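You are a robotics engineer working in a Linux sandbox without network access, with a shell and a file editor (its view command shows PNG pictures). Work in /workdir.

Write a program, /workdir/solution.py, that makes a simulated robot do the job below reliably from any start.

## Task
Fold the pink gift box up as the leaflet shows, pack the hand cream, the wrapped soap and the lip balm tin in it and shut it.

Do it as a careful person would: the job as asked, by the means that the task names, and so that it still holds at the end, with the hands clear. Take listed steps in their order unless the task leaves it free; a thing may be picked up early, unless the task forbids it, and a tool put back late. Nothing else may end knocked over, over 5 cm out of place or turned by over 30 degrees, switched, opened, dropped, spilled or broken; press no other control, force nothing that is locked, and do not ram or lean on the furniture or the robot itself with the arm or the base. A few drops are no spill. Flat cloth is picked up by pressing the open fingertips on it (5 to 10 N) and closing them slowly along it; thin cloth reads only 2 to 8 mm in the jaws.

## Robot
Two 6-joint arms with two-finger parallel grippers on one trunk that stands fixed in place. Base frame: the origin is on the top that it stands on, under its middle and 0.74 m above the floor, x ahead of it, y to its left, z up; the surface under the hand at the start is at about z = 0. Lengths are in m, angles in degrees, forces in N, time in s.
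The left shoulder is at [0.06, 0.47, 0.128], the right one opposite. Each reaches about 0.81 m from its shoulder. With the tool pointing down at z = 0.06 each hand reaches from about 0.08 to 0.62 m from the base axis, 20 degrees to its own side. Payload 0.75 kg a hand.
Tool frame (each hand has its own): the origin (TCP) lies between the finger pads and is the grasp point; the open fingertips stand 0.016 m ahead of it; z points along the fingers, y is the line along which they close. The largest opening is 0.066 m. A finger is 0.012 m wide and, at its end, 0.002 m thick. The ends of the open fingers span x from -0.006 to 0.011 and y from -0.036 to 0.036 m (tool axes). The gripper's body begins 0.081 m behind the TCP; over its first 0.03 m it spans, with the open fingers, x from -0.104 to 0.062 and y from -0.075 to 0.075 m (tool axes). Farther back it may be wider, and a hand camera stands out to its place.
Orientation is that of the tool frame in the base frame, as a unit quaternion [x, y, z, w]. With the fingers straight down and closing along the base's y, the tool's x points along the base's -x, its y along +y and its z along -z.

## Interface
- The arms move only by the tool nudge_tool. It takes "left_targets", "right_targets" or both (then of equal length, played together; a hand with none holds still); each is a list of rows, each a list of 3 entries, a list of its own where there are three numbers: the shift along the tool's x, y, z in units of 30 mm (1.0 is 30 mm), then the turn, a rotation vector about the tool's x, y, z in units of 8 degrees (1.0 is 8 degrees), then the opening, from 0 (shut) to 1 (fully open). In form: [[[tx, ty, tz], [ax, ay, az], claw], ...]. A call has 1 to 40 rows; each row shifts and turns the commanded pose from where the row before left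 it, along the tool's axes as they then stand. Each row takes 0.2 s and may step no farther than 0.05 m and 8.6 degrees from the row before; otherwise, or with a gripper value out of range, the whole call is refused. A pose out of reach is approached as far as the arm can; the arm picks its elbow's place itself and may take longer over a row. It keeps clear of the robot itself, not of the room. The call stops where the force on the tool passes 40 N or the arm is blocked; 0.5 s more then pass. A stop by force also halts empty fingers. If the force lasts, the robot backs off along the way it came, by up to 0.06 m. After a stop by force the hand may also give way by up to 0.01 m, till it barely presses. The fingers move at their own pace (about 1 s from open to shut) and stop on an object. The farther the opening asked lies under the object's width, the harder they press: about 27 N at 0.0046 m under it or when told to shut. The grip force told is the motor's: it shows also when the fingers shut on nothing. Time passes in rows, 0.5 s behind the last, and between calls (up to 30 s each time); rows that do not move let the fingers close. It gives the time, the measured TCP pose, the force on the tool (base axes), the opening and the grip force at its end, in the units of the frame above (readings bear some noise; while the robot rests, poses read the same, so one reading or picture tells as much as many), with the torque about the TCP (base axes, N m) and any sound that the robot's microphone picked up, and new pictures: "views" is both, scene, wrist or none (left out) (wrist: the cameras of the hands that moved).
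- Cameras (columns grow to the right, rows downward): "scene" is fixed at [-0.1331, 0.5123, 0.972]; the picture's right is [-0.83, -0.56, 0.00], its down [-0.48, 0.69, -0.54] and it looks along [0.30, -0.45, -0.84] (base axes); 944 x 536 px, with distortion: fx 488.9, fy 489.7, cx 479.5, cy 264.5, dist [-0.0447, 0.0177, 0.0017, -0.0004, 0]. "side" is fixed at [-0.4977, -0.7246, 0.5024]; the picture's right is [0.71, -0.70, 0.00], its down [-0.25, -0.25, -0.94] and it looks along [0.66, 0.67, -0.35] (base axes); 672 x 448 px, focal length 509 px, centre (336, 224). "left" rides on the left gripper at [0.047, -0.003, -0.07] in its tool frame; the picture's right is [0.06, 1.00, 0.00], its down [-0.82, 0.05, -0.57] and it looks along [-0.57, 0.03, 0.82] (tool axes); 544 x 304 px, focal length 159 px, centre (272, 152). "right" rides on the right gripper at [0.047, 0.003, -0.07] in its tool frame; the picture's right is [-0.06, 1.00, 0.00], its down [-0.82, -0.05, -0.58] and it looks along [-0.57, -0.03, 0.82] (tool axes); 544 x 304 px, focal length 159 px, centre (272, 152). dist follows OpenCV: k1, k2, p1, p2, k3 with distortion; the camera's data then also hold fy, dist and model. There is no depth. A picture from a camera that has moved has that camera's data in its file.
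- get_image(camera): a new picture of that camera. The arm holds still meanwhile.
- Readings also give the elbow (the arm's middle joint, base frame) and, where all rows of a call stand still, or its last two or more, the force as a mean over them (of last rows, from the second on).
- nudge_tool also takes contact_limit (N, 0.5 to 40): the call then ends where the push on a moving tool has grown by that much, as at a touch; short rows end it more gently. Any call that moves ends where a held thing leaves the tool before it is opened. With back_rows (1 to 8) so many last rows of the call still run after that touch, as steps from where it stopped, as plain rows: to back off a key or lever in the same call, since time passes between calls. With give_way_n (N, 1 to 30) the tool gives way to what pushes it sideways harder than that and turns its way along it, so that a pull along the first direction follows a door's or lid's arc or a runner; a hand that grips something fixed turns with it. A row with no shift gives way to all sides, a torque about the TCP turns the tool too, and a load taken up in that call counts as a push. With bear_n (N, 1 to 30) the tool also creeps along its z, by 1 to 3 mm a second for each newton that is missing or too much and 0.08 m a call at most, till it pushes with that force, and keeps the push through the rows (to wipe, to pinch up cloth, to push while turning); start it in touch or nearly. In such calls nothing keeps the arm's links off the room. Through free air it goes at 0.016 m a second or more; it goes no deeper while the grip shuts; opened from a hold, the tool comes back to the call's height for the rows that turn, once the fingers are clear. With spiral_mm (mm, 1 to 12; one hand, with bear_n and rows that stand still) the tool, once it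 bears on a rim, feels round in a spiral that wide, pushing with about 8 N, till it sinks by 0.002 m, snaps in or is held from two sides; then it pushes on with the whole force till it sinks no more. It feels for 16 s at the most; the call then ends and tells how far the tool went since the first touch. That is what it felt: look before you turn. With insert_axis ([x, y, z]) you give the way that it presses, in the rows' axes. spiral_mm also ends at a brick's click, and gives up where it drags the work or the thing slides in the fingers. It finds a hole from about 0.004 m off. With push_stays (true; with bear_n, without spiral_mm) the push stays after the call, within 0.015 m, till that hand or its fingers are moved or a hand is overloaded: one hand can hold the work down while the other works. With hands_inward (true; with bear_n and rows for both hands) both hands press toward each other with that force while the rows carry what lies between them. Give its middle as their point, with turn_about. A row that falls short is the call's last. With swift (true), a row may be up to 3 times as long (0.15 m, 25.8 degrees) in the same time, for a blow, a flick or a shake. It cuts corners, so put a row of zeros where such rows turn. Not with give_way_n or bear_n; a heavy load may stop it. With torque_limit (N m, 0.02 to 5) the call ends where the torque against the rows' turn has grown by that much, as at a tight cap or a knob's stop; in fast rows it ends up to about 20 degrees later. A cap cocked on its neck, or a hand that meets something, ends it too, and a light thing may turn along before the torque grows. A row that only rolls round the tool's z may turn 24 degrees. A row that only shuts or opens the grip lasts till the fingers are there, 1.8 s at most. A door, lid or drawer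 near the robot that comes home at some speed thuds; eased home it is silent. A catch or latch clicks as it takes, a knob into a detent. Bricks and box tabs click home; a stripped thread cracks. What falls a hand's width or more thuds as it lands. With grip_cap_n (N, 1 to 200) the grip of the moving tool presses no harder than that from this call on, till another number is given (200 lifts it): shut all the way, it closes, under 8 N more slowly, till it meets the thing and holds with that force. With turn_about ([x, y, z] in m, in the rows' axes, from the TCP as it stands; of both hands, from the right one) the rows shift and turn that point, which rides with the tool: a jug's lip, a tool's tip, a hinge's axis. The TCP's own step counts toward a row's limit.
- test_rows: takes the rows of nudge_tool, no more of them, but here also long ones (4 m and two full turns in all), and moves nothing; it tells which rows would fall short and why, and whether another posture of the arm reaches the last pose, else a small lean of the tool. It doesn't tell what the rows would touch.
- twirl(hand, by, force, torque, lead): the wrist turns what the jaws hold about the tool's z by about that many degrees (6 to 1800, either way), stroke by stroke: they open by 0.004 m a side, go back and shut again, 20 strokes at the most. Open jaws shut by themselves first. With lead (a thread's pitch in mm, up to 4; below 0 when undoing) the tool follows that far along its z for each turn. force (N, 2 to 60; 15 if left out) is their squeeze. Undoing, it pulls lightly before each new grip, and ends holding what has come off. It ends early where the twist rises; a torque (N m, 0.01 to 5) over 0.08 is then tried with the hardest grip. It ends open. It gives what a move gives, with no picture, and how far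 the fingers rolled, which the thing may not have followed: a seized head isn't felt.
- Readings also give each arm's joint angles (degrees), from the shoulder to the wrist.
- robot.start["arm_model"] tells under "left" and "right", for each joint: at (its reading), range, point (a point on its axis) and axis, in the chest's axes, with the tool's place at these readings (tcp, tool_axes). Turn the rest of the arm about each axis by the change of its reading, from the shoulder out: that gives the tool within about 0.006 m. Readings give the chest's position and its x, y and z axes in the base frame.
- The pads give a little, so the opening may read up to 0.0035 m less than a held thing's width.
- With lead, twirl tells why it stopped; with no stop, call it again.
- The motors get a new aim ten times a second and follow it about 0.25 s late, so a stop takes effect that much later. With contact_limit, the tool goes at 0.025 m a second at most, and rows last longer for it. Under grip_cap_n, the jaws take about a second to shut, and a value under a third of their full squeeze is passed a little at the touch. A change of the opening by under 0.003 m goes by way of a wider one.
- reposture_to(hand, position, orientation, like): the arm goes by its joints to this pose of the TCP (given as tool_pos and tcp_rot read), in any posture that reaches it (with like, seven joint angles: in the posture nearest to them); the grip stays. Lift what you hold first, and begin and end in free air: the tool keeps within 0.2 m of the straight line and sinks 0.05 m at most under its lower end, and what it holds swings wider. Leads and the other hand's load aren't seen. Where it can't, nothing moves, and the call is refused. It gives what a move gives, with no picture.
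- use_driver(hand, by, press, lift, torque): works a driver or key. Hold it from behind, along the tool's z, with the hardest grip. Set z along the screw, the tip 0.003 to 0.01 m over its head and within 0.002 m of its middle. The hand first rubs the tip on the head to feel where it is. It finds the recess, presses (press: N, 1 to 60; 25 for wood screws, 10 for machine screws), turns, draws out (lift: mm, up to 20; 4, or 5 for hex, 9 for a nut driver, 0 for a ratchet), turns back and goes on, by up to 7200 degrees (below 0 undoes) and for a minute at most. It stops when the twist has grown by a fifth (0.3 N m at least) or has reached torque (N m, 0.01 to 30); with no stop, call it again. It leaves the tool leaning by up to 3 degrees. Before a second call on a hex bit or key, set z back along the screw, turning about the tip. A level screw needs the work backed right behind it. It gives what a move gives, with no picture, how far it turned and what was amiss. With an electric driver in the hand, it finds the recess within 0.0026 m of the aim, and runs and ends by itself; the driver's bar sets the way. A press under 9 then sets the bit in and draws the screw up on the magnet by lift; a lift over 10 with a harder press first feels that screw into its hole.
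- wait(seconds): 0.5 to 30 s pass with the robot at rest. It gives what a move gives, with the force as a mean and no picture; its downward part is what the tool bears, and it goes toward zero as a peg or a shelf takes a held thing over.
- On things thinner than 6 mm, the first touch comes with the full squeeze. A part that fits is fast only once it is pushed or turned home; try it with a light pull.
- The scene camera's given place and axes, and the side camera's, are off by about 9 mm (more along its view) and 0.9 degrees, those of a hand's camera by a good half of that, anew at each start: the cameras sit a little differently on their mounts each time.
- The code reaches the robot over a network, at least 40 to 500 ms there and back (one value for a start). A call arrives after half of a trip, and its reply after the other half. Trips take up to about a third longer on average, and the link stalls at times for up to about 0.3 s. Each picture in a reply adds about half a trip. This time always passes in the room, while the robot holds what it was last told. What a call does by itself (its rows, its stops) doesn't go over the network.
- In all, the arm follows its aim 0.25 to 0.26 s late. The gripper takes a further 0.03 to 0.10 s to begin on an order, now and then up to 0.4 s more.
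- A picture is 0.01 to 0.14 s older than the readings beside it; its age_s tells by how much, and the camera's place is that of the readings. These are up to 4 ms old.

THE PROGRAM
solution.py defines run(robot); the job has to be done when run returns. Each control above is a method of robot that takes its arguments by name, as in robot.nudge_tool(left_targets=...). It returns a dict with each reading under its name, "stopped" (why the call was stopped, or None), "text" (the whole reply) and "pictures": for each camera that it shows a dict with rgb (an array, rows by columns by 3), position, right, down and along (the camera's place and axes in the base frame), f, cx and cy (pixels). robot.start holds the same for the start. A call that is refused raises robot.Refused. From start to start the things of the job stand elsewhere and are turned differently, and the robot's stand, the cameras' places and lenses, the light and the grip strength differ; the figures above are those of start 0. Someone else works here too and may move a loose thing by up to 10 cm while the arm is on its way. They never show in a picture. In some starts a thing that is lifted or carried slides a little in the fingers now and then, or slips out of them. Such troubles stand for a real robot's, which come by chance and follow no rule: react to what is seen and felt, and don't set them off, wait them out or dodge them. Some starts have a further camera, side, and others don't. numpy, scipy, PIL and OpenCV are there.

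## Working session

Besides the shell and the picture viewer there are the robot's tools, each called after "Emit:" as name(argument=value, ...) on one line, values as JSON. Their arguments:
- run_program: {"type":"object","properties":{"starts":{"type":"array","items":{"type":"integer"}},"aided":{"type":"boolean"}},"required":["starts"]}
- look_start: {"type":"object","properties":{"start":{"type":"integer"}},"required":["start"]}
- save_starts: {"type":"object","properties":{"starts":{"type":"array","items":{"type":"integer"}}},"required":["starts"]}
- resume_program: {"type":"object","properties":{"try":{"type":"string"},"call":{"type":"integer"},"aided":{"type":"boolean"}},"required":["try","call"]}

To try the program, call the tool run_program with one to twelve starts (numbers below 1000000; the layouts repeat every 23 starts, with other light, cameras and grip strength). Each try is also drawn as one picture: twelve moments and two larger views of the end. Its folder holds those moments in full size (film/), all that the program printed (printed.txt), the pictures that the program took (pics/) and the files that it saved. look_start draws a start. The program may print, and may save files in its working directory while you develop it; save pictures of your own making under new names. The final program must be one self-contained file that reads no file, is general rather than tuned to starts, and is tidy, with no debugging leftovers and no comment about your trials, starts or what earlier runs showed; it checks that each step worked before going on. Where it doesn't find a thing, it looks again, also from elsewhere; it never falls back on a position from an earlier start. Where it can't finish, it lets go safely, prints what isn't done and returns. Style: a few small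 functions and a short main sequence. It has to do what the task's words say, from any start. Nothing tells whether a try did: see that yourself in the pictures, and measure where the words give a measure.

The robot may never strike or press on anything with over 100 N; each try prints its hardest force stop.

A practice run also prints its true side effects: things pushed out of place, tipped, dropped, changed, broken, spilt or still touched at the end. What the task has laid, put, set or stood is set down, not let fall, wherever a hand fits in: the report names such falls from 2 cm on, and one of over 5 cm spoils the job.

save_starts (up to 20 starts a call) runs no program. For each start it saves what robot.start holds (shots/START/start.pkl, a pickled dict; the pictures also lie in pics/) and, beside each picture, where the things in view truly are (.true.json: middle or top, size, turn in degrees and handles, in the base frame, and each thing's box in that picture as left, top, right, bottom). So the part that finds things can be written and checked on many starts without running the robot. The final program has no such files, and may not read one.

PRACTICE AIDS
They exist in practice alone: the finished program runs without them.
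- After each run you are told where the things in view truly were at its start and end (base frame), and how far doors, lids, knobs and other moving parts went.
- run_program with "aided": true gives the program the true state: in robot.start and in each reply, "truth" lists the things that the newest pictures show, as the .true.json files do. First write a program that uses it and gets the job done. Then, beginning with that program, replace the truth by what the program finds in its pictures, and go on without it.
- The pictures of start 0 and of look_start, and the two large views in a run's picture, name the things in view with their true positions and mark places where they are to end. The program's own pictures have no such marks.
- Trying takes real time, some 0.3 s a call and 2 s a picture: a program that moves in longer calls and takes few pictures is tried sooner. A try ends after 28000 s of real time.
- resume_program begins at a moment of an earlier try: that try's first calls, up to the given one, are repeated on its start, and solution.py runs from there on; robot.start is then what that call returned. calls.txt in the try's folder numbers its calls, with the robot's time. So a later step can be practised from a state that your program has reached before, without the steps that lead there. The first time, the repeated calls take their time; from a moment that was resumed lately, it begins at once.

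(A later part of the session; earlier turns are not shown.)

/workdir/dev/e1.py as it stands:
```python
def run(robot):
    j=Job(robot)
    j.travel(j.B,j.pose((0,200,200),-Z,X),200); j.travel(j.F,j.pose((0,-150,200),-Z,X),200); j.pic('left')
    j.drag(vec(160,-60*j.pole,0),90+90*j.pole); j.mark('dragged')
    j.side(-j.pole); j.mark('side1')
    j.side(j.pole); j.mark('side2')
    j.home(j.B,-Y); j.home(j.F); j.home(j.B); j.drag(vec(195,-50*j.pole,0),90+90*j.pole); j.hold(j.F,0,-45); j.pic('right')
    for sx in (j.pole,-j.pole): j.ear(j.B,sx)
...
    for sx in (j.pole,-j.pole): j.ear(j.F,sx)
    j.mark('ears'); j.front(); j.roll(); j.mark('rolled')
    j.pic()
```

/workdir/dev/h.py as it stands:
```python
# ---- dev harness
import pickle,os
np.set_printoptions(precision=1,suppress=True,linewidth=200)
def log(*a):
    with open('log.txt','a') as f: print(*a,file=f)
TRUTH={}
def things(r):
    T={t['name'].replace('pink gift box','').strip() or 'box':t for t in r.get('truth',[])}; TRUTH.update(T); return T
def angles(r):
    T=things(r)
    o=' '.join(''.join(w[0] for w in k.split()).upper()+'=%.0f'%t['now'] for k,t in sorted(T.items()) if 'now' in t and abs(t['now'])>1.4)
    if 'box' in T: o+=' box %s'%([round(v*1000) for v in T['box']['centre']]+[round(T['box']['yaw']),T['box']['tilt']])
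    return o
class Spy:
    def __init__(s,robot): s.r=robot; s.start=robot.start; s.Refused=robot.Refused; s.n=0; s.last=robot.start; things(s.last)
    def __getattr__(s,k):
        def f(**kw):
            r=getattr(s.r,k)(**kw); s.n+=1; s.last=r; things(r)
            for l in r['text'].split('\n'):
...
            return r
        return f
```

```bash
cd /workdir; ls; cat mk.sh lg.sh; cat src/a_arm.py
```

```text
dev
dry.py
leaf.py
lg.sh
lst.py
lst2.py
m0.png
m1.png
mk.sh
mont.py
pics
runs
shots
solution.py
src
start0
t.png
#!/bin/sh
cd /workdir; mkdir -p dev/state; for d in $(ls -d runs/*/state 2>/dev/null|tail -3); do cp $d/* dev/state/; done
cat src/a_arm.py dev/h.py dev/j0.py dev/e1.py > solution.py
#!/bin/sh
cd /workdir; d=$(ls -d runs/*|tail -1); echo $d; cut -c1-${1:-190} $d/log.txt; tail -5 $d/printed.txt 2>/dev/null
"""Folds the pink gift box as its leaflet shows, packs the three gifts and shuts it.

Lengths are in mm, angles in degrees and forces in N.
"""
import cv2
import numpy as np
from scipy.spatial.transform import Rotation

X, Y, Z = np.eye(3)


class Failed(Exception):
    """A step did not work."""


class Stopped(Failed):
    """The robot cut a move short."""


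def vec(*values):
    return np.array(values, float)


def unit(v):
    return np.asarray(v, float) / np.linalg.norm(v)


def sin(angle):
    return np.sin(np.radians(angle))


def cos(angle):
    return np.cos(np.radians(angle))


def rot(axis, angle):
    """The matrix of a turn about a unit axis."""
    k = np.array([[0, -axis[2], axis[1]], [axis[2], 0, -axis[0]], [-axis[1], axis[0], 0]])
    return np.eye(3) + sin(angle) * k + (1 - cos(angle)) * k @ k


# ---------------------------------------------------------------- the arms

SHOULDER = {"left": vec(60, 470, 128), "right": vec(60, -470, 128)}
JOINT_AXES = (Z, Y, Y, X, Y, X)
LINKS = (0 * X, vec(59.55, 0, 300), 200 * X, 100 * X, 104.7 * X, 95 * X)
FLANGE = np.column_stack([-Z, Y, X])
JOINT_RANGE = vec((-172, -60, -86, -172, 8, -172), (172, 68, 86, 172, 124, 172))
STIFFNESS = vec(2400, 7400, 4400, 1900, 1900, 600)  # N mm a degree
FINGERTIPS = vec(2.5, 0, 16)  # midway between them, in the tool's axes
WIDEST = 66


def chain(side, q):
    """TCP, tool axes, and a point on each joint's axis with that axis."""
    p, axes, points, hinges = SHOULDER[side], np.eye(3), [], []
    for axis, link, angle in zip(JOINT_AXES, LINKS, q):
        points.append(p)
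        hinges.append(axes @ axis)
        axes = axes @ rot(axis, angle)
        p = p + axes @ link
    return p, axes @ FLANGE, np.array(points), np.array(hinges)


def joints_for(side, p, axes):
    """The joint angles, elbow up, that give this TCP and these tool axes."""
    w = p - 199.7 * axes[:, 2] - SHOULDER[side]
    out, span, upper = np.hypot(w[0], w[1]), np.linalg.norm(w), np.linalg.norm(LINKS[1])
    rise = np.arctan2(w[2], out) + np.arccos(min(1, (upper**2 + span**2 - 300**2) / (2 * upper * span)))
    fore = np.degrees(np.arctan2(w[2] - upper * np.sin(rise), out - upper * np.cos(rise)))
    waist = np.degrees(np.arctan2(w[1], w[0]))
    shoulder = np.degrees(np.arctan2(300, 59.55) - rise)
    m = (rot(Z, waist) @ rot(Y, -fore)).T @ axes @ FLANGE.T
    wrist = np.degrees([np.arctan2(m[1, 0], -m[2, 0]), np.arccos(m[0, 0]), np.arctan2(m[0, 1], m[0, 2])])
    return vec(waist, shoulder, -fore - shoulder, *wrist)


def friction_band(side, q):
    """By how much the command has to lead each joint to move it backward and forward."""
    p, _, points, hinges = chain(side, q)
    moment = 0.8 * points[2] + 1.5 * points[4] + 0.5 * p - 2.8 * points[0]
    load = abs(np.cross(hinges[1], moment)[2]) * 0.00981
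    return (vec(-0.17, -0.5 - 0.198 * load, -0.73, -0.2, -0.22, -0.2),
            vec(0.15, 0.5 - 0.072 * load, 0.07, 0.15, 0.22, 0.2))


class Pose:
    """A hand's aim: the point between its fingertips, its axes, its opening and the force it exerts."""

    def __init__(self, tips, axes, gap, force=(0, 0, 0)):
        self.tips, self.axes, self.gap, self.force = vec(*tips), axes, gap, vec(*force)

    def toward(self, other, part):
        turn = Rotation.from_matrix(self.axes.T @ other.axes).as_rotvec()
        return Pose(self.tips + part * (other.tips - self.tips),
                    self.axes @ Rotation.from_rotvec(part * turn).as_matrix(),
                    self.gap + part * (other.gap - self.gap),
                    self.force + part * (other.force - self.force))

    def steps_to(self, other, pace):
        turn = np.degrees(Rotation.from_matrix(self.axes.T @ other.axes).magnitude())
        return int(np.ceil(max(np.linalg.norm(other.tips - self.tips) / pace, turn / min(7, pace),
                               abs(other.gap - self.gap) / 12, np.linalg.norm(other.force - self.force) / 4, 1)))

    def shifted(self, by):
        return Pose(self.tips + by, self.axes, self.gap)

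    def half_turned(self):
        return Pose(self.tips, self.axes * vec(-1, -1, 1), self.gap, self.force)


class Arm:
    """Turns aims into rows for nudge_tool, allowing for the joints' offsets, friction and softness."""

    def __init__(self, side, reply):
        self.side, self.offsets, self.room_behind = side, np.zeros(6), 300
        self.read(reply)
        self.restart(min(self.width, WIDEST))

    def read(self, reply):
        self.tcp = 1000 * vec(*reply[self.side + "_tool_pos"])
        self.axes = Rotation.from_quat(reply[self.side + "_tcp_rot"]).as_matrix()
        self.q = joints_for(self.side, self.tcp, self.axes)
        self.width = 1000 * reply[self.side + "_grip_width"]
        self.force = vec(*reply[self.side + "_wrist_force"])

    def actual(self):
        p, axes = chain(self.side, self.q + self.offsets)[:2]
        return Pose(p + axes @ FINGERTIPS, axes, self.width)

    def restart(self, gap):
        """Take the measured pose for the commanded one, as the robot does after a stop."""
        self.sent, self.wanted, self.lead = (self.tcp, self.axes), self.q, np.zeros(6)
        self.aim = self.actual()
        self.aim.gap = gap

    def joints(self, pose):
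        return joints_for(self.side, pose.tips - pose.axes @ FINGERTIPS, pose.axes) - self.offsets

    def reaches(self, pose):
        """Whether the joints allow the pose, with the elbow clear of what stands behind the arm."""
        q = self.joints(pose)
        elbow_back = 300 * sin(-q[1]) * abs(sin(q[0]))
        return bool(np.all(q > JOINT_RANGE[0]) and np.all(q < JOINT_RANGE[1]) and elbow_back < self.room_behind)

    def command(self, pose):
        """The TCP and axes to command next so that the hand comes to this pose."""
        q = self.joints(pose)
        back, forth = friction_band(self.side, q)
        _, _, points, hinges = chain(self.side, q)
        q += np.cross(hinges, pose.tips - points) @ pose.force / STIFFNESS
        self.lead = np.clip(self.lead + (q - self.wanted) * (forth - back) / 0.25, back, forth)
        self.wanted, self.aim = q, pose
        return chain(self.side, q + self.lead)[:2]

    def rows_needed(self, command):
        turn = np.degrees(Rotation.from_matrix(self.sent[1].T @ command[1]).magnitude())
        return int(max(np.linalg.norm(command[0] - self.sent[0]) // 48, turn // 8.4)) + 1

    def rows(self, command, count):
        (p, axes), self.sent = self.sent, command
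        turn = Rotation.from_matrix(axes.T @ command[1]).as_rotvec() / count
        claw = float(np.clip(self.aim.gap / WIDEST, 0, 1))
        return [[((axes @ Rotation.from_rotvec(i * turn).as_matrix()).T @ (command[0] - p) / count / 30).tolist(),
                 (np.degrees(turn) / 8).tolist(), claw] for i in range(count)]


class Arms:
    """Both arms, moved singly or together."""

    def __init__(self, robot):
        self.robot, self.reply = robot, robot.start
        self.left, self.right = Arm("left", robot.start), Arm("right", robot.start)

    def anchor(self, arm):
        """Give an arm in free air a commanded pose that is known, as rows only add to it."""
        self.reply = self.robot.reposture_to(hand=arm.side, position=(arm.sent[0] / 1000).tolist(),
                                             orientation=Rotation.from_matrix(arm.sent[1]).as_quat().tolist())
        arm.read(self.reply)

    def move(self, ways, pace=10):
        """Lead each arm of ways through its list of poses, by at most pace mm a row."""
        for arm, way in ways.items():
            for pose in way:
                if not arm.reaches(pose):
                    raise Failed(f"the {arm.side} hand can't reach {pose.tips.round()} with joints {arm.joints(pose).round()}")
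        rows = {arm: [] for arm in ways}
        for goals in zip(*ways.values()):
            legs = [(arm, arm.aim, goal) for arm, goal in zip(ways, goals)]
            steps = max(start.steps_to(goal, pace) for _, start, goal in legs)
            for step in range(1, steps + 1):
                commands = {arm: arm.command(start.toward(goal, step / steps)) for arm, start, goal in legs}
                count = max(arm.rows_needed(command) for arm, command in commands.items())
                for arm, command in commands.items():
                    rows[arm] += arm.rows(command, count)
        self.send(rows)

    def send(self, rows):
        self.heard = ""
        for first in range(0, max(map(len, rows.values())), 40):
            self.reply = self.robot.nudge_tool(**{arm.side + "_targets": some[first:first + 40] for arm, some in rows.items()})
            self.heard += self.reply["text"]
            cut = self.reply["stopped"] or ("out of reach" in self.reply["text"] and "a pose was out of reach")
            for arm in (self.left, self.right):
                arm.read(self.reply)
                if cut:
                    arm.restart(arm.aim.gap)
            if cut:
                raise Stopped(cut)
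```

```bash
cd /workdir; cat dev/h.py dev/j0.py dev/e1.py
```

```text
# ---- dev harness
import pickle,os
np.set_printoptions(precision=1,suppress=True,linewidth=200)
def log(*a):
    with open('log.txt','a') as f: print(*a,file=f)
TRUTH={}
def things(r):
    T={t['name'].replace('pink gift box','').strip() or 'box':t for t in r.get('truth',[])}; TRUTH.update(T); return T
def angles(r):
    T=things(r)
    o=' '.join(''.join(w[0] for w in k.split()).upper()+'=%.0f'%t['now'] for k,t in sorted(T.items()) if 'now' in t and abs(t['now'])>1.4)
    if 'box' in T: o+=' box %s'%([round(v*1000) for v in T['box']['centre']]+[round(T['box']['yaw']),T['box']['tilt']])
    return o
class Spy:
    def __init__(s,robot): s.r=robot; s.start=robot.start; s.Refused=robot.Refused; s.n=0; s.last=robot.start; things(s.last)
    def __getattr__(s,k):
        def f(**kw):
            r=getattr(s.r,k)(**kw); s.n+=1; s.last=r; things(r)
            for l in r['text'].split('\n'):
                if not l.startswith(('time','left_','right_','chest','stops so','hardest')) and k!='get_image' and 'picture' not in l and 'joints allow' not in l: log('   >',s.n,l[:200])
            return r
        return f
class Job:
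    def __init__(s,robot):
        s.robot=Spy(robot); s.arms=Arms(s.robot); s.update()
        s.pole=1 if s.R[0,0]<0 else -1
        s.F,s.B=(s.arms.left,s.arms.right)[::s.pole]
        s.F.room_behind=65; s.F.offsets=vec(0.6,-0.2,0.3,-0.6,1.0,0.9); s.B.offsets=vec(-1.5,-0.4,0.1,2.9,1.2,-2.5)
        for a in (s.F,s.B): a.restart(a.aim.gap)
        if robot.start['time']==0:
            for a in (s.F,s.B): s.arms.anchor(a)
        else:
            st=pickle.load(open('/workdir/dev/state/%.1f.pkl'%robot.start['time'],'rb'))
            for a,d in zip((s.F,s.B),st): a.sent,a.wanted,a.lead=d[:3]; a.aim=Pose(*d[3]); a.aim=a.aim if len(d)>4 else a.actual()
    def mark(s,tag):
        os.makedirs('state',exist_ok=True); log('MARK',tag,'call',s.robot.n,'t',s.arms.reply['time'],angles(s.robot.last))
        pickle.dump([(a.sent,a.wanted,a.lead,(a.aim.tips,a.aim.axes,a.aim.gap,a.aim.force),1) for a in (s.F,s.B)],open('state/%.1f.pkl'%s.arms.reply['time'],'wb'))
        pickle.dump(({k:v for k,v in s.arms.reply.items() if k!='pictures'},TRUTH),open('state/%s.rep'%tag,'wb'))
    def update(s):
        b=TRUTH['inside']; s.c=vec(*b['top'][:2],0)*1000; s.R=rot(Z,b['yaw'])
    def pic(s,*cams):
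        for c in cams or ('scene',): s.robot.get_image(camera=c)
        s.update()
    def pose(s,at,down,across,gap=0,force=(0,0,0),finger=0):
        z=unit(down); y=unit(vec(*across)-z*(z@across)); 
        return Pose(s.c+s.R@(vec(*at)+finger*y*gap/2),s.R@np.column_stack([np.cross(y,z),y,z]),gap,s.R@vec(*force))
    def follow(s,start,way):
        out=[]
        for p in way:
            start=p if p.axes[:,1]@start.axes[:,1]+p.axes[:,0]@start.axes[:,0]>0 else p.half_turned(); out.append(start)
        return out
    def go(s,arm,*way,pace=10): s.arms.move({arm:s.follow(arm.aim,way)},pace)
    def both(s,fw,bw,pace=10): s.arms.move({s.F:s.follow(s.F.aim,fw),s.B:s.follow(s.B.aim,bw)},pace)
    def travel(s,arm,goal,height=90,eye=None):
        if goal.axes[:,0]@s.R@(s.end(arm)*Y+0.3*s.pole*X if eye is None else eye)<0: goal=goal.half_turned()
        a=arm.aim.shifted(Z*max(0,height-arm.aim.tips[2])); b=goal.shifted(Z*max(0,height-goal.tips[2]))
        qa,qb=arm.joints(a),arm.joints(b); way=[arm.aim.shifted(0*Z),a]
        for t in (1/3,2/3):
            p=a.toward(b,t); p.axes=chain(arm.side,qa+t*(qb-qa)+arm.offsets)[1]; way.append(p)
        s.arms.move({arm:way+[b,goal]},30)
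    def show(s,tag,arm):
        w=s.R.T@(arm.aim.tips-s.c); log(tag,'FB'[arm is s.B],'want',w,'err',s.R.T@(arm.actual().tips-s.c)-w,'w %.1f'%arm.width,'F',s.R.T@arm.force,angles(s.robot.last))
    def end(s,arm): return 1 if arm is s.B else -1
    def hold(s,arm,x,y,lean=35,force=18):
        d=(0,-s.end(arm)*sin(lean),-cos(lean)); z=3+5*sin(lean)
        s.travel(arm,s.pose((x,y,25),d,X))
        s.go(arm,s.pose((x,y,z+1),d,X),s.pose((x,y,z),d,X,0,(0,0,-force)),pace=6); s.show('hold',arm); s.update()
    def braced(s,arm,*way,pace=10,part=0.5):
        o=s.B if arm is s.F else s.F; h=o.aim
        s.arms.move({arm:s.follow(arm.aim,way),o:[Pose(h.tips,h.axes,h.gap,h.force*Z-part*p.force*vec(1,1,0)) for p in way]},pace)
    def drag(s,c,yaw):
        P=lambda z,f:[s.pose((0,y,z),(0,-0.25*np.sign(y),-1),X,0,(0,0,-f)) for y in (-110,170)]
        for a,p in zip((s.F,s.B),P(25,0)): s.travel(a,p,90)
        s.both(*zip(P(5,0),P(4,8)),pace=6); s.show('drag',s.F); s.show('drag',s.B)
        c0,y0=s.c,np.degrees(np.arctan2(s.R[1,0],s.R[0,0])); dy=(yaw-y0+180)%360-180; W=[]
        for t in np.linspace(0,1,5)[1:]:
            s.c,s.R=c0+t*(c-c0),rot(Z,y0+t*dy); W.append(P(4,8))
        s.both(*zip(*W),pace=6); s.show('drag',s.F); s.show('drag',s.B)
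        s.both(*zip(P(5,0),P(40,0)),pace=8); s.update(); s.show('drag',s.F)
    def edge(s,o,out):
        def at(r,a,push=0,z=0,fold=0,gap=66,lean=30,finger=1):
            d=out*cos(a)+Z*sin(a); up=Z*cos(a)-out*sin(a)
            return s.pose(vec(*o,z)+s.fix+r*d,-out*sin(lean)-Z*cos(lean),Z*sin(lean)-out*cos(lean),gap,fold*up-push*d,finger)
        return at
    fix=np.zeros(3)
    def miss(s,arm): return s.R.T@(arm.actual().tips-arm.aim.tips)
    def wedge(s,arm,name,o,out,w,to=45,eye=None):
        s.fix=np.zeros(3); at=s.edge(o,out); s.travel(arm,at(w+10,0,z=20),80,eye); f=140/w
        for k in range(6):
            s.update()
            if TRUTH[name]['now']>5: return
            s.fix=np.zeros(3); s.go(arm,at(w+10,0,z=5),at(w+10,0,z=-2,fold=-6),pace=5); s.fix[2]=s.miss(arm)[2]-2
            s.braced(arm,at(w-1,0,z=-1,fold=-6),at(w-1,0,11,z=-1,fold=-6),pace=3); s.show(' in',arm)
            s.fix+=out*np.clip(s.miss(arm)@out,-4,4); log('  fix',s.fix)
            s.braced(arm,at(w-1,0,11),*[at(w-1,a,11-a/12,fold=f) for a in np.linspace(0,to,5)[1:]],pace=5); s.show(' lift',arm)
            s.braced(arm,at(w-1,to),at(w+10,to-10),at(w+10,10)); s.show(' free',arm)
        raise Failed('no lift')
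    def overfold(s,arm,o,out,r,to):
        at=s.edge(o,out); s.update()
        s.go(arm,at(r+20,0,z=5),at(r+10,0,z=2),*[at(r,a,fold=3,gap=np.interp(a,(90,120),(66,0))) for a in (10,25,45,65,90,110,to-15)],pace=6); s.show(' over',arm)
        s.go(arm,*[at(r,to-5,fold=8,gap=0)]*10); s.show(' over',arm)
        s.go(arm,*[at(r+2,a,gap=0) for a in (120,90,65)],at(r+2,65,gap=0,z=50)); s.show(' free',arm); s.update()
    def home(s,arm,eye=None): e=s.end(arm); s.travel(arm,s.pose((0,20+e*180,110),(0,-e*0.2,-1),X),80,eye)
    def side(s,sx):
        s.home(s.B,-Y); s.pic(s.B.side)
        s.hold(s.F,-sx*25,45,force=22); o=(sx*81.5,62)
        s.wedge(s.B,'left side' if sx<0 else 'right side',o,sx*X,51,eye=-Y); s.overfold(s.B,o,sx*X,39,145)
    def ear(s,arm,sx):
        e=s.end(arm); s.update()
        at=lambda a,z=28,r=40:s.pose((sx*(90-r*sin(a)),e*(73+r*cos(a)),z),(0,-e*0.5,-1),X)
        s.travel(arm,at(-42),70)
        s.go(arm,*[at(a) for a in range(-20,141,20)],*[at(140)]*5); s.show(' ear',arm)
        s.go(arm,*[at(a) for a in (110,80,50)],at(50,70)); s.show(' free',arm)
    def front(s):
        F=s.F; o=(0,-88.2); s.wedge(F,'front wall',o,-Y,108,40); at=s.edge(o,-Y); s.update()
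        s.go(F,at(114,0,z=5),at(100,0,z=2),*[at(90,a,fold=1.5) for a in (10,25,45,65,80,95)],pace=8); s.show(' up',F)
        s.go(F,*[at(90,a) for a in (70,40)],at(125,35)); s.show(' free',F); s.mark('frontup')
    def roll(s):
        F=s.F; s.update(); at=s.edge((0,-88.2),-Y); top=s.edge((0,-83),-Y)
        s.go(F,at(125,35,gap=30,finger=-1),*[at(92,a,fold=1.5,gap=30,finger=-1) for a in (35,55,75,88)],pace=8); s.show(' up',F)
        for p in (20,45,70,90,110,130,150,165):
            lean=np.interp(p,(90,160),(30,0)); gap=min(66,(40*sin(p)+10)/cos(lean)) if p>=90 else 60
            s.go(F,top(40,90+p,z=52,fold=3,gap=gap,lean=lean,finger=-1),pace=5); s.show(' roll%d'%p,F)
            if p in(90,150): s.pic('scene',F.side)
        s.go(F,*[s.pose((0,-84.8,13),-Z,Y,0)]*6); s.show(' pinch',F)
        s.go(F,s.pose((0,-84.8,13),-Z,Y,30),s.pose((0,-84.8,90),-Z,Y,30)); s.show(' free',F)
def run(robot):
    j=Job(robot)
    j.travel(j.B,j.pose((0,200,200),-Z,X),200); j.travel(j.F,j.pose((0,-150,200),-Z,X),200); j.pic('left')
    j.drag(vec(160,-60*j.pole,0),90+90*j.pole); j.mark('dragged')
    j.side(-j.pole); j.mark('side1')
    j.side(j.pole); j.mark('side2')
    j.home(j.B,-Y); j.home(j.F); j.home(j.B); j.drag(vec(195,-50*j.pole,0),90+90*j.pole); j.hold(j.F,0,-45); j.pic('right')
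    for sx in (j.pole,-j.pole): j.ear(j.B,sx)
    j.home(j.F); j.pic('left'); j.hold(j.B,0,50)
    for sx in (j.pole,-j.pole): j.ear(j.F,sx)
    j.mark('ears'); j.front(); j.roll(); j.mark('rolled')
    j.pic()
```

```bash
cd /workdir; cat dry.py; cat mont.py; ls runs | tail -20; ls dev
```

```text
# dry run of solution.py on an ideal robot: dry.py START | dry.py TAG
import sys,pickle,json,runpy,os,copy,numpy as np,shutil
from scipy.spatial.transform import Rotation as Ro
a=sys.argv[1]; SEEN=set()
if a.isdigit():
    st=pickle.load(open(f'shots/{a}/start.pkl','rb')); t=json.load(open(f'shots/{a}/pics/000_scene.true.json'))
    st['truth']=t if isinstance(t,list) else t['things']
else:
    st,T=pickle.load(open(f'dev/state/{a}.rep','rb')); st['truth']=list(T.values())
from scipy.spatial import cKDTree
import inspect
def boxp(*r): return np.stack(np.meshgrid(*[np.linspace(a,b,int((b-a)/14)+2) for a,b in r]),-1).reshape(-1,3)
BODY=np.vstack([boxp((-40,25),(-75,75),(-111,-81)),boxp((-104,0),(-23,23),(-135,-85)),boxp((25,62),(-13,13),(-100,-62)),boxp((-30,30),(-30,30),(-225,-111))])
def hand(p,Q,c):
    f=[(x*(5+d*0.33)+2.5,sg*(c*33+t*(2+d*0.42)),16-d) for d in (0,15,30,45,60) for x in (-1,1) for sg in (-1,1) for t in (0,1)]
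    return p*1000+Q.apply(np.vstack([BODY,f]))
def clear(H):
    P=np.vstack(H); pole=np.hypot(P[:,0]+0.36*np.maximum(P[:,2]-45,0),P[:,1])-np.where(P[:,2]<28,47,np.where(P[:,2]<75,32,20))
    return dict(hands=cKDTree(H[0]).query(H[1])[0].min(),pole=pole.min(),leaflet=np.where((abs(P[:,1]+10)<275)&(P[:,2]<270),(330+0.73*P[:,2]-P[:,0])*0.8,99).min(),table=min(h[:len(BODY),2].min() for h in H))
class R:
    class Refused(Exception): pass
    def __init__(s): s.start=st; s.r=dict(st); s.r['text']=''; s.r['stopped']=None; s.n=0
    def out(s):
        s.n+=1
        for t in s.r['truth']:
            if 'now' in t: t['now']=20*(s.n%7>4)
        return dict(s.r)
    def get_image(s,**k): return s.out()
    def wait(s,**k): return s.out()
    def reposture_to(s,hand,position,orientation): s.r[hand+'_tool_pos']=position; s.r[hand+'_tcp_rot']=orientation; return s.out()
    def nudge_tool(s,**k):
        S={h:[np.array(s.r[h+'_tool_pos']),Ro.from_quat(s.r[h+'_tcp_rot']),s.r[h+'_grip_width']/0.066] for h in ('left','right')}; low={}
        for i in range(max(len(k.get(h+'_targets',[])) for h in S)):
            for h,(p,Q,c) in S.items():
                if h+'_targets' in k: d,w,c=k[h+'_targets'][i]; S[h]=[p+Q.apply(d)*0.03,Q*Ro.from_rotvec(np.radians(w)*8),c]
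            for n,v in clear([hand(*v) for v in S.values()]).items(): low[n]=min(low.get(n,999),v)
        for h,(p,Q,c) in S.items(): s.r[h+'_tool_pos']=list(p); s.r[h+'_tcp_rot']=list(Q.as_quat()); s.r[h+'_grip_width']=c*0.066
        bad={n:round(v) for n,v in low.items() if v<(20 if n=='hands' else 5)}
        where='>'.join(f'{f.function}:{f.lineno}' for f in inspect.stack()[::-1] if 'solution' in f.filename and f.function not in('f','send','move','go'))
        if bad and where not in SEEN: SEEN.add(where); print('NEAR',bad,where)
        s.r['time']+=0.5+0.2*max(len(k.get(h+'_targets',[])) for h in ('left','right')); return s.out()
shutil.rmtree('/tmp/dry',ignore_errors=True); os.makedirs('/tmp/dry'); os.chdir('/tmp/dry'); r=R()
try: G=runpy.run_path('/workdir/solution.py'); G['STIFFNESS']*=1000; G['run'](r); print('dry ok',r.n,'calls',round(r.r['time']),'s')
except Exception:
    import traceback; print(''.join(traceback.format_exc().splitlines(True)[-14:]).replace('~','').replace('^','')); sys.exit(1)
import sys,cv2,numpy as np,glob,os
# usage: mont.py cols scale files...
cols=int(sys.argv[1]); sc=float(sys.argv[2]); fs=sys.argv[3:]
crop=os.environ.get('CROP')
ims=[]
for f in fs:
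    a=cv2.imread(f)
    if crop:
        x0,y0,x1,y1=map(int,crop.split(',')); a=a[y0:y1,x0:x1]
    a=cv2.resize(a,None,fx=sc,fy=sc,interpolation=cv2.INTER_CUBIC if sc>1 else cv2.INTER_AREA)
    g=float(os.environ.get('GAMMA',0.75)); a=(255*(a/255.)**g).astype(np.uint8)
    cv2.putText(a,os.path.basename(f)[:-4],(3,14),0,0.5,(0,255,255),1); ims.append(a)
h=max(a.shape[0] for a in ims); w=max(a.shape[1] for a in ims)
ims=[cv2.copyMakeBorder(a,0,h-a.shape[0],0,w-a.shape[1],0) for a in ims]
while len(ims)%cols: ims.append(ims[0]*0)
cv2.imwrite('/workdir/t.png',np.vstack([np.hstack(ims[i:i+cols]) for i in range(0,len(ims),cols)]))
018_start5
019_start5
020_start5
021_start3
021_start5
021_start8
022_start5
023_start5
024_start5
025_start5
026_start5
027_start5
028_start5
029_start5
030_start5
031_start5
032_start5
033_start5
034_start5
035_start5
an1.py
an2.py
an3.py
an4.py
e1.py
e2.py
e3.py
e4.py
e5.py
h.py
j0.py
kin0.py
lay.py
lib0.py
lib1.py
mean.npy
outline.py
plot.py
state
vis0.py
```

```bash
cd /workdir; ./lg.sh; ls runs/035_start5 runs/035_start5/*
```

```text
runs/035_start5
drag F want [   0. -110.    4.] err [ 0.1 -0.7  2.1] w 0.0 F [ 0.3 -0.6 14.9]  box [166, -78, 2, -175, 0]
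drag B want [ -0. 170.   4.] err [-0.6  1.2  1.1] w 0.0 F [-1.8  2.3 14.3]  box [166, -78, 2, -175, 0]
drag F want [  -0. -110.    4.] err [ 2.  -0.7  2.3] w 0.0 F [-0.3  3.6  4.7]  box [160, -61, 2, -179, 0]
drag B want [ -0. 170.   4.] err [-3.6  2.4  1.1] w 0.0 F [-2.7  7.  12.3]  box [160, -61, 2, -179, 0]
drag F want [  -2. -113.   40.] err [-0.4 -0.3 -0.7] w 0.0 F [-0.2  0.5 -2.5]  box [160, -61, 2, -179, 0]
MARK dragged call 10 t 22.9  box [160, -61, 2, -179, 0]
hold F want [25.  45.   5.9] err [ 1.1 -0.1  3.5] w 0.0 F [-2.4 12.2 22.5]  box [160, -61, 2, -179, 0]
 in B want [-102.9   62.    18.4] err [0.5 0.1 1.4] w 65.9 F [-13.3  -1.9   5.9]  box [160, -60, 2, -179, 0]
  fix [0.5 0.  2.9]
 lift B want [-87.8  62.   54.8] err [ 8.5 -1.8 -3. ] w 65.8 F [-1.8 -2.5 -0.4] LS=10 box [160, -60, 2, -179, 0]
 free B want [-112.5   62.    30. ] err [-1.4 -0.8 -0.7] w 65.8 F [2.1 2.6 1. ] LS=10 box [160, -60, 2, -179, 0]
 over B want [-56.   62.   32.8] err [ 2.3 -0.1  8. ] w 8.4 F [ 1.   6.5 20.4] LS=124 box [160, -59, 1, -179, 0]
 over B want [-51.2  62.   28. ] err [12.  -2.6  5. ] w 0.3 F [ 5.1  3.3 16.7] LBE=-27 LFE=-27 LS=146 box [160, -59, 1, -179, 0]
 free B want [-98.4  62.   90.1] err [-2.4 -0.2  0.2] w 0.3 F [-1.6  0.  -1. ] LBE=-9 LFE=-9 LS=79 box [160, -58, 2, -179, 0]
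MARK side1 call 22 t 59.5 LBE=-9 LFE=-9 LS=79 box [160, -58, 2, -179, 0]
hold F want [-25.   45.    5.9] err [ 0.5 -0.3  2.8] w 0.0 F [-3.3 10.8 21.4] LBE=-9 LFE=-9 LS=79 box [159, -57, 2, -179, 0]
 in B want [102.9  62.   17.6] err [0.6 0.4 1.4] w 65.6 F [13.5 -2.9  7.1] LBE=-9 LFE=-9 LS=79 box [159, -55, 2, -179, 0]
  fix [0.6 0.  2.1]
 lift B want [88.9 62.  53.9] err [-6.1  0.5 -1.1] w 65.7 F [ 0.6 -2.2 -1. ] LBE=-9 LFE=-9 LS=79 RS=9 box [159, -55, 1, -179, 0]
 free B want [113.6  62.   29.2] err [-0.5  0.3  0. ] w 65.7 F [-0.3 -0.7  1.3] LBE=-9 LFE=-9 LS=79 RS=9 box [159, -55, 1, -179, 0]
 over B want [57.  62.  31.9] err [13.   1.5  3.7] w 2.9 F [15.4 10.3 25.3] LBE=-9 LFE=-9 LS=78 RS=55 box [188, -45, 1, -174, 0]
 over B want [52.2 62.  27.1] err [12.5 -1.3  7.2] w 2.0 F [20.3  9.7 28.4] LBE=-9 LFE=-9 LS=78 RS=60 box [188, -45, 1, -174, 0]
 free B want [99.4 62.  89.2] err [ -8.9   6.2 -18.8] w 1.9 F [-12.6  -2.7 -23.9] BW=3 FW=2 LBE=-9 LFE=-9 LS=78 L=-3 RS=45 box [164, -56, 20, -176, 13]
MARK side2 call 35 t 102.2 BW=3 FW=2 LBE=-9 LFE=-9 LS=78 L=-3 RS=45 box [164, -56, 20, -176, 13]
   > 36 stopped in row 12 (right hand): the arm was blocked; the commanded pose is now the measured one
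    self.send(rows)
    ~~~~~~~~~^^^^^^
  File "solution.py", line 209, in send
    raise Stopped(cut)
<run_path>.Stopped: stopped in row 12 (right hand): the arm was blocked; the commanded pose is now the measured one
runs/035_start5/calls.txt
runs/035_start5/film.png
runs/035_start5/log.txt
runs/035_start5/printed.txt
runs/035_start5/solution.py

runs/035_start5:
calls.txt
film
film.png
log.txt
pics
printed.txt
solution.py
state

runs/035_start5/film:
00_0s.png
01_6s.png
02_21s.png
03_30s.png
04_41s.png
05_48s.png
06_59s.png
07_66s.png
08_84s.png
09_91s.png
10_102s.png
11_105s.png

runs/035_start5/pics:
000_left.json
000_left.png
000_right.json
000_right.png
000_scene.json
000_scene.png
000_side.json
000_side.png
006_left.json
006_left.png
016_right.json
016_right.png
033_right.json
033_right.png

runs/035_start5/state:
102.2.pkl
22.9.pkl
59.5.pkl
dragged.rep
side1.rep
side2.rep
```

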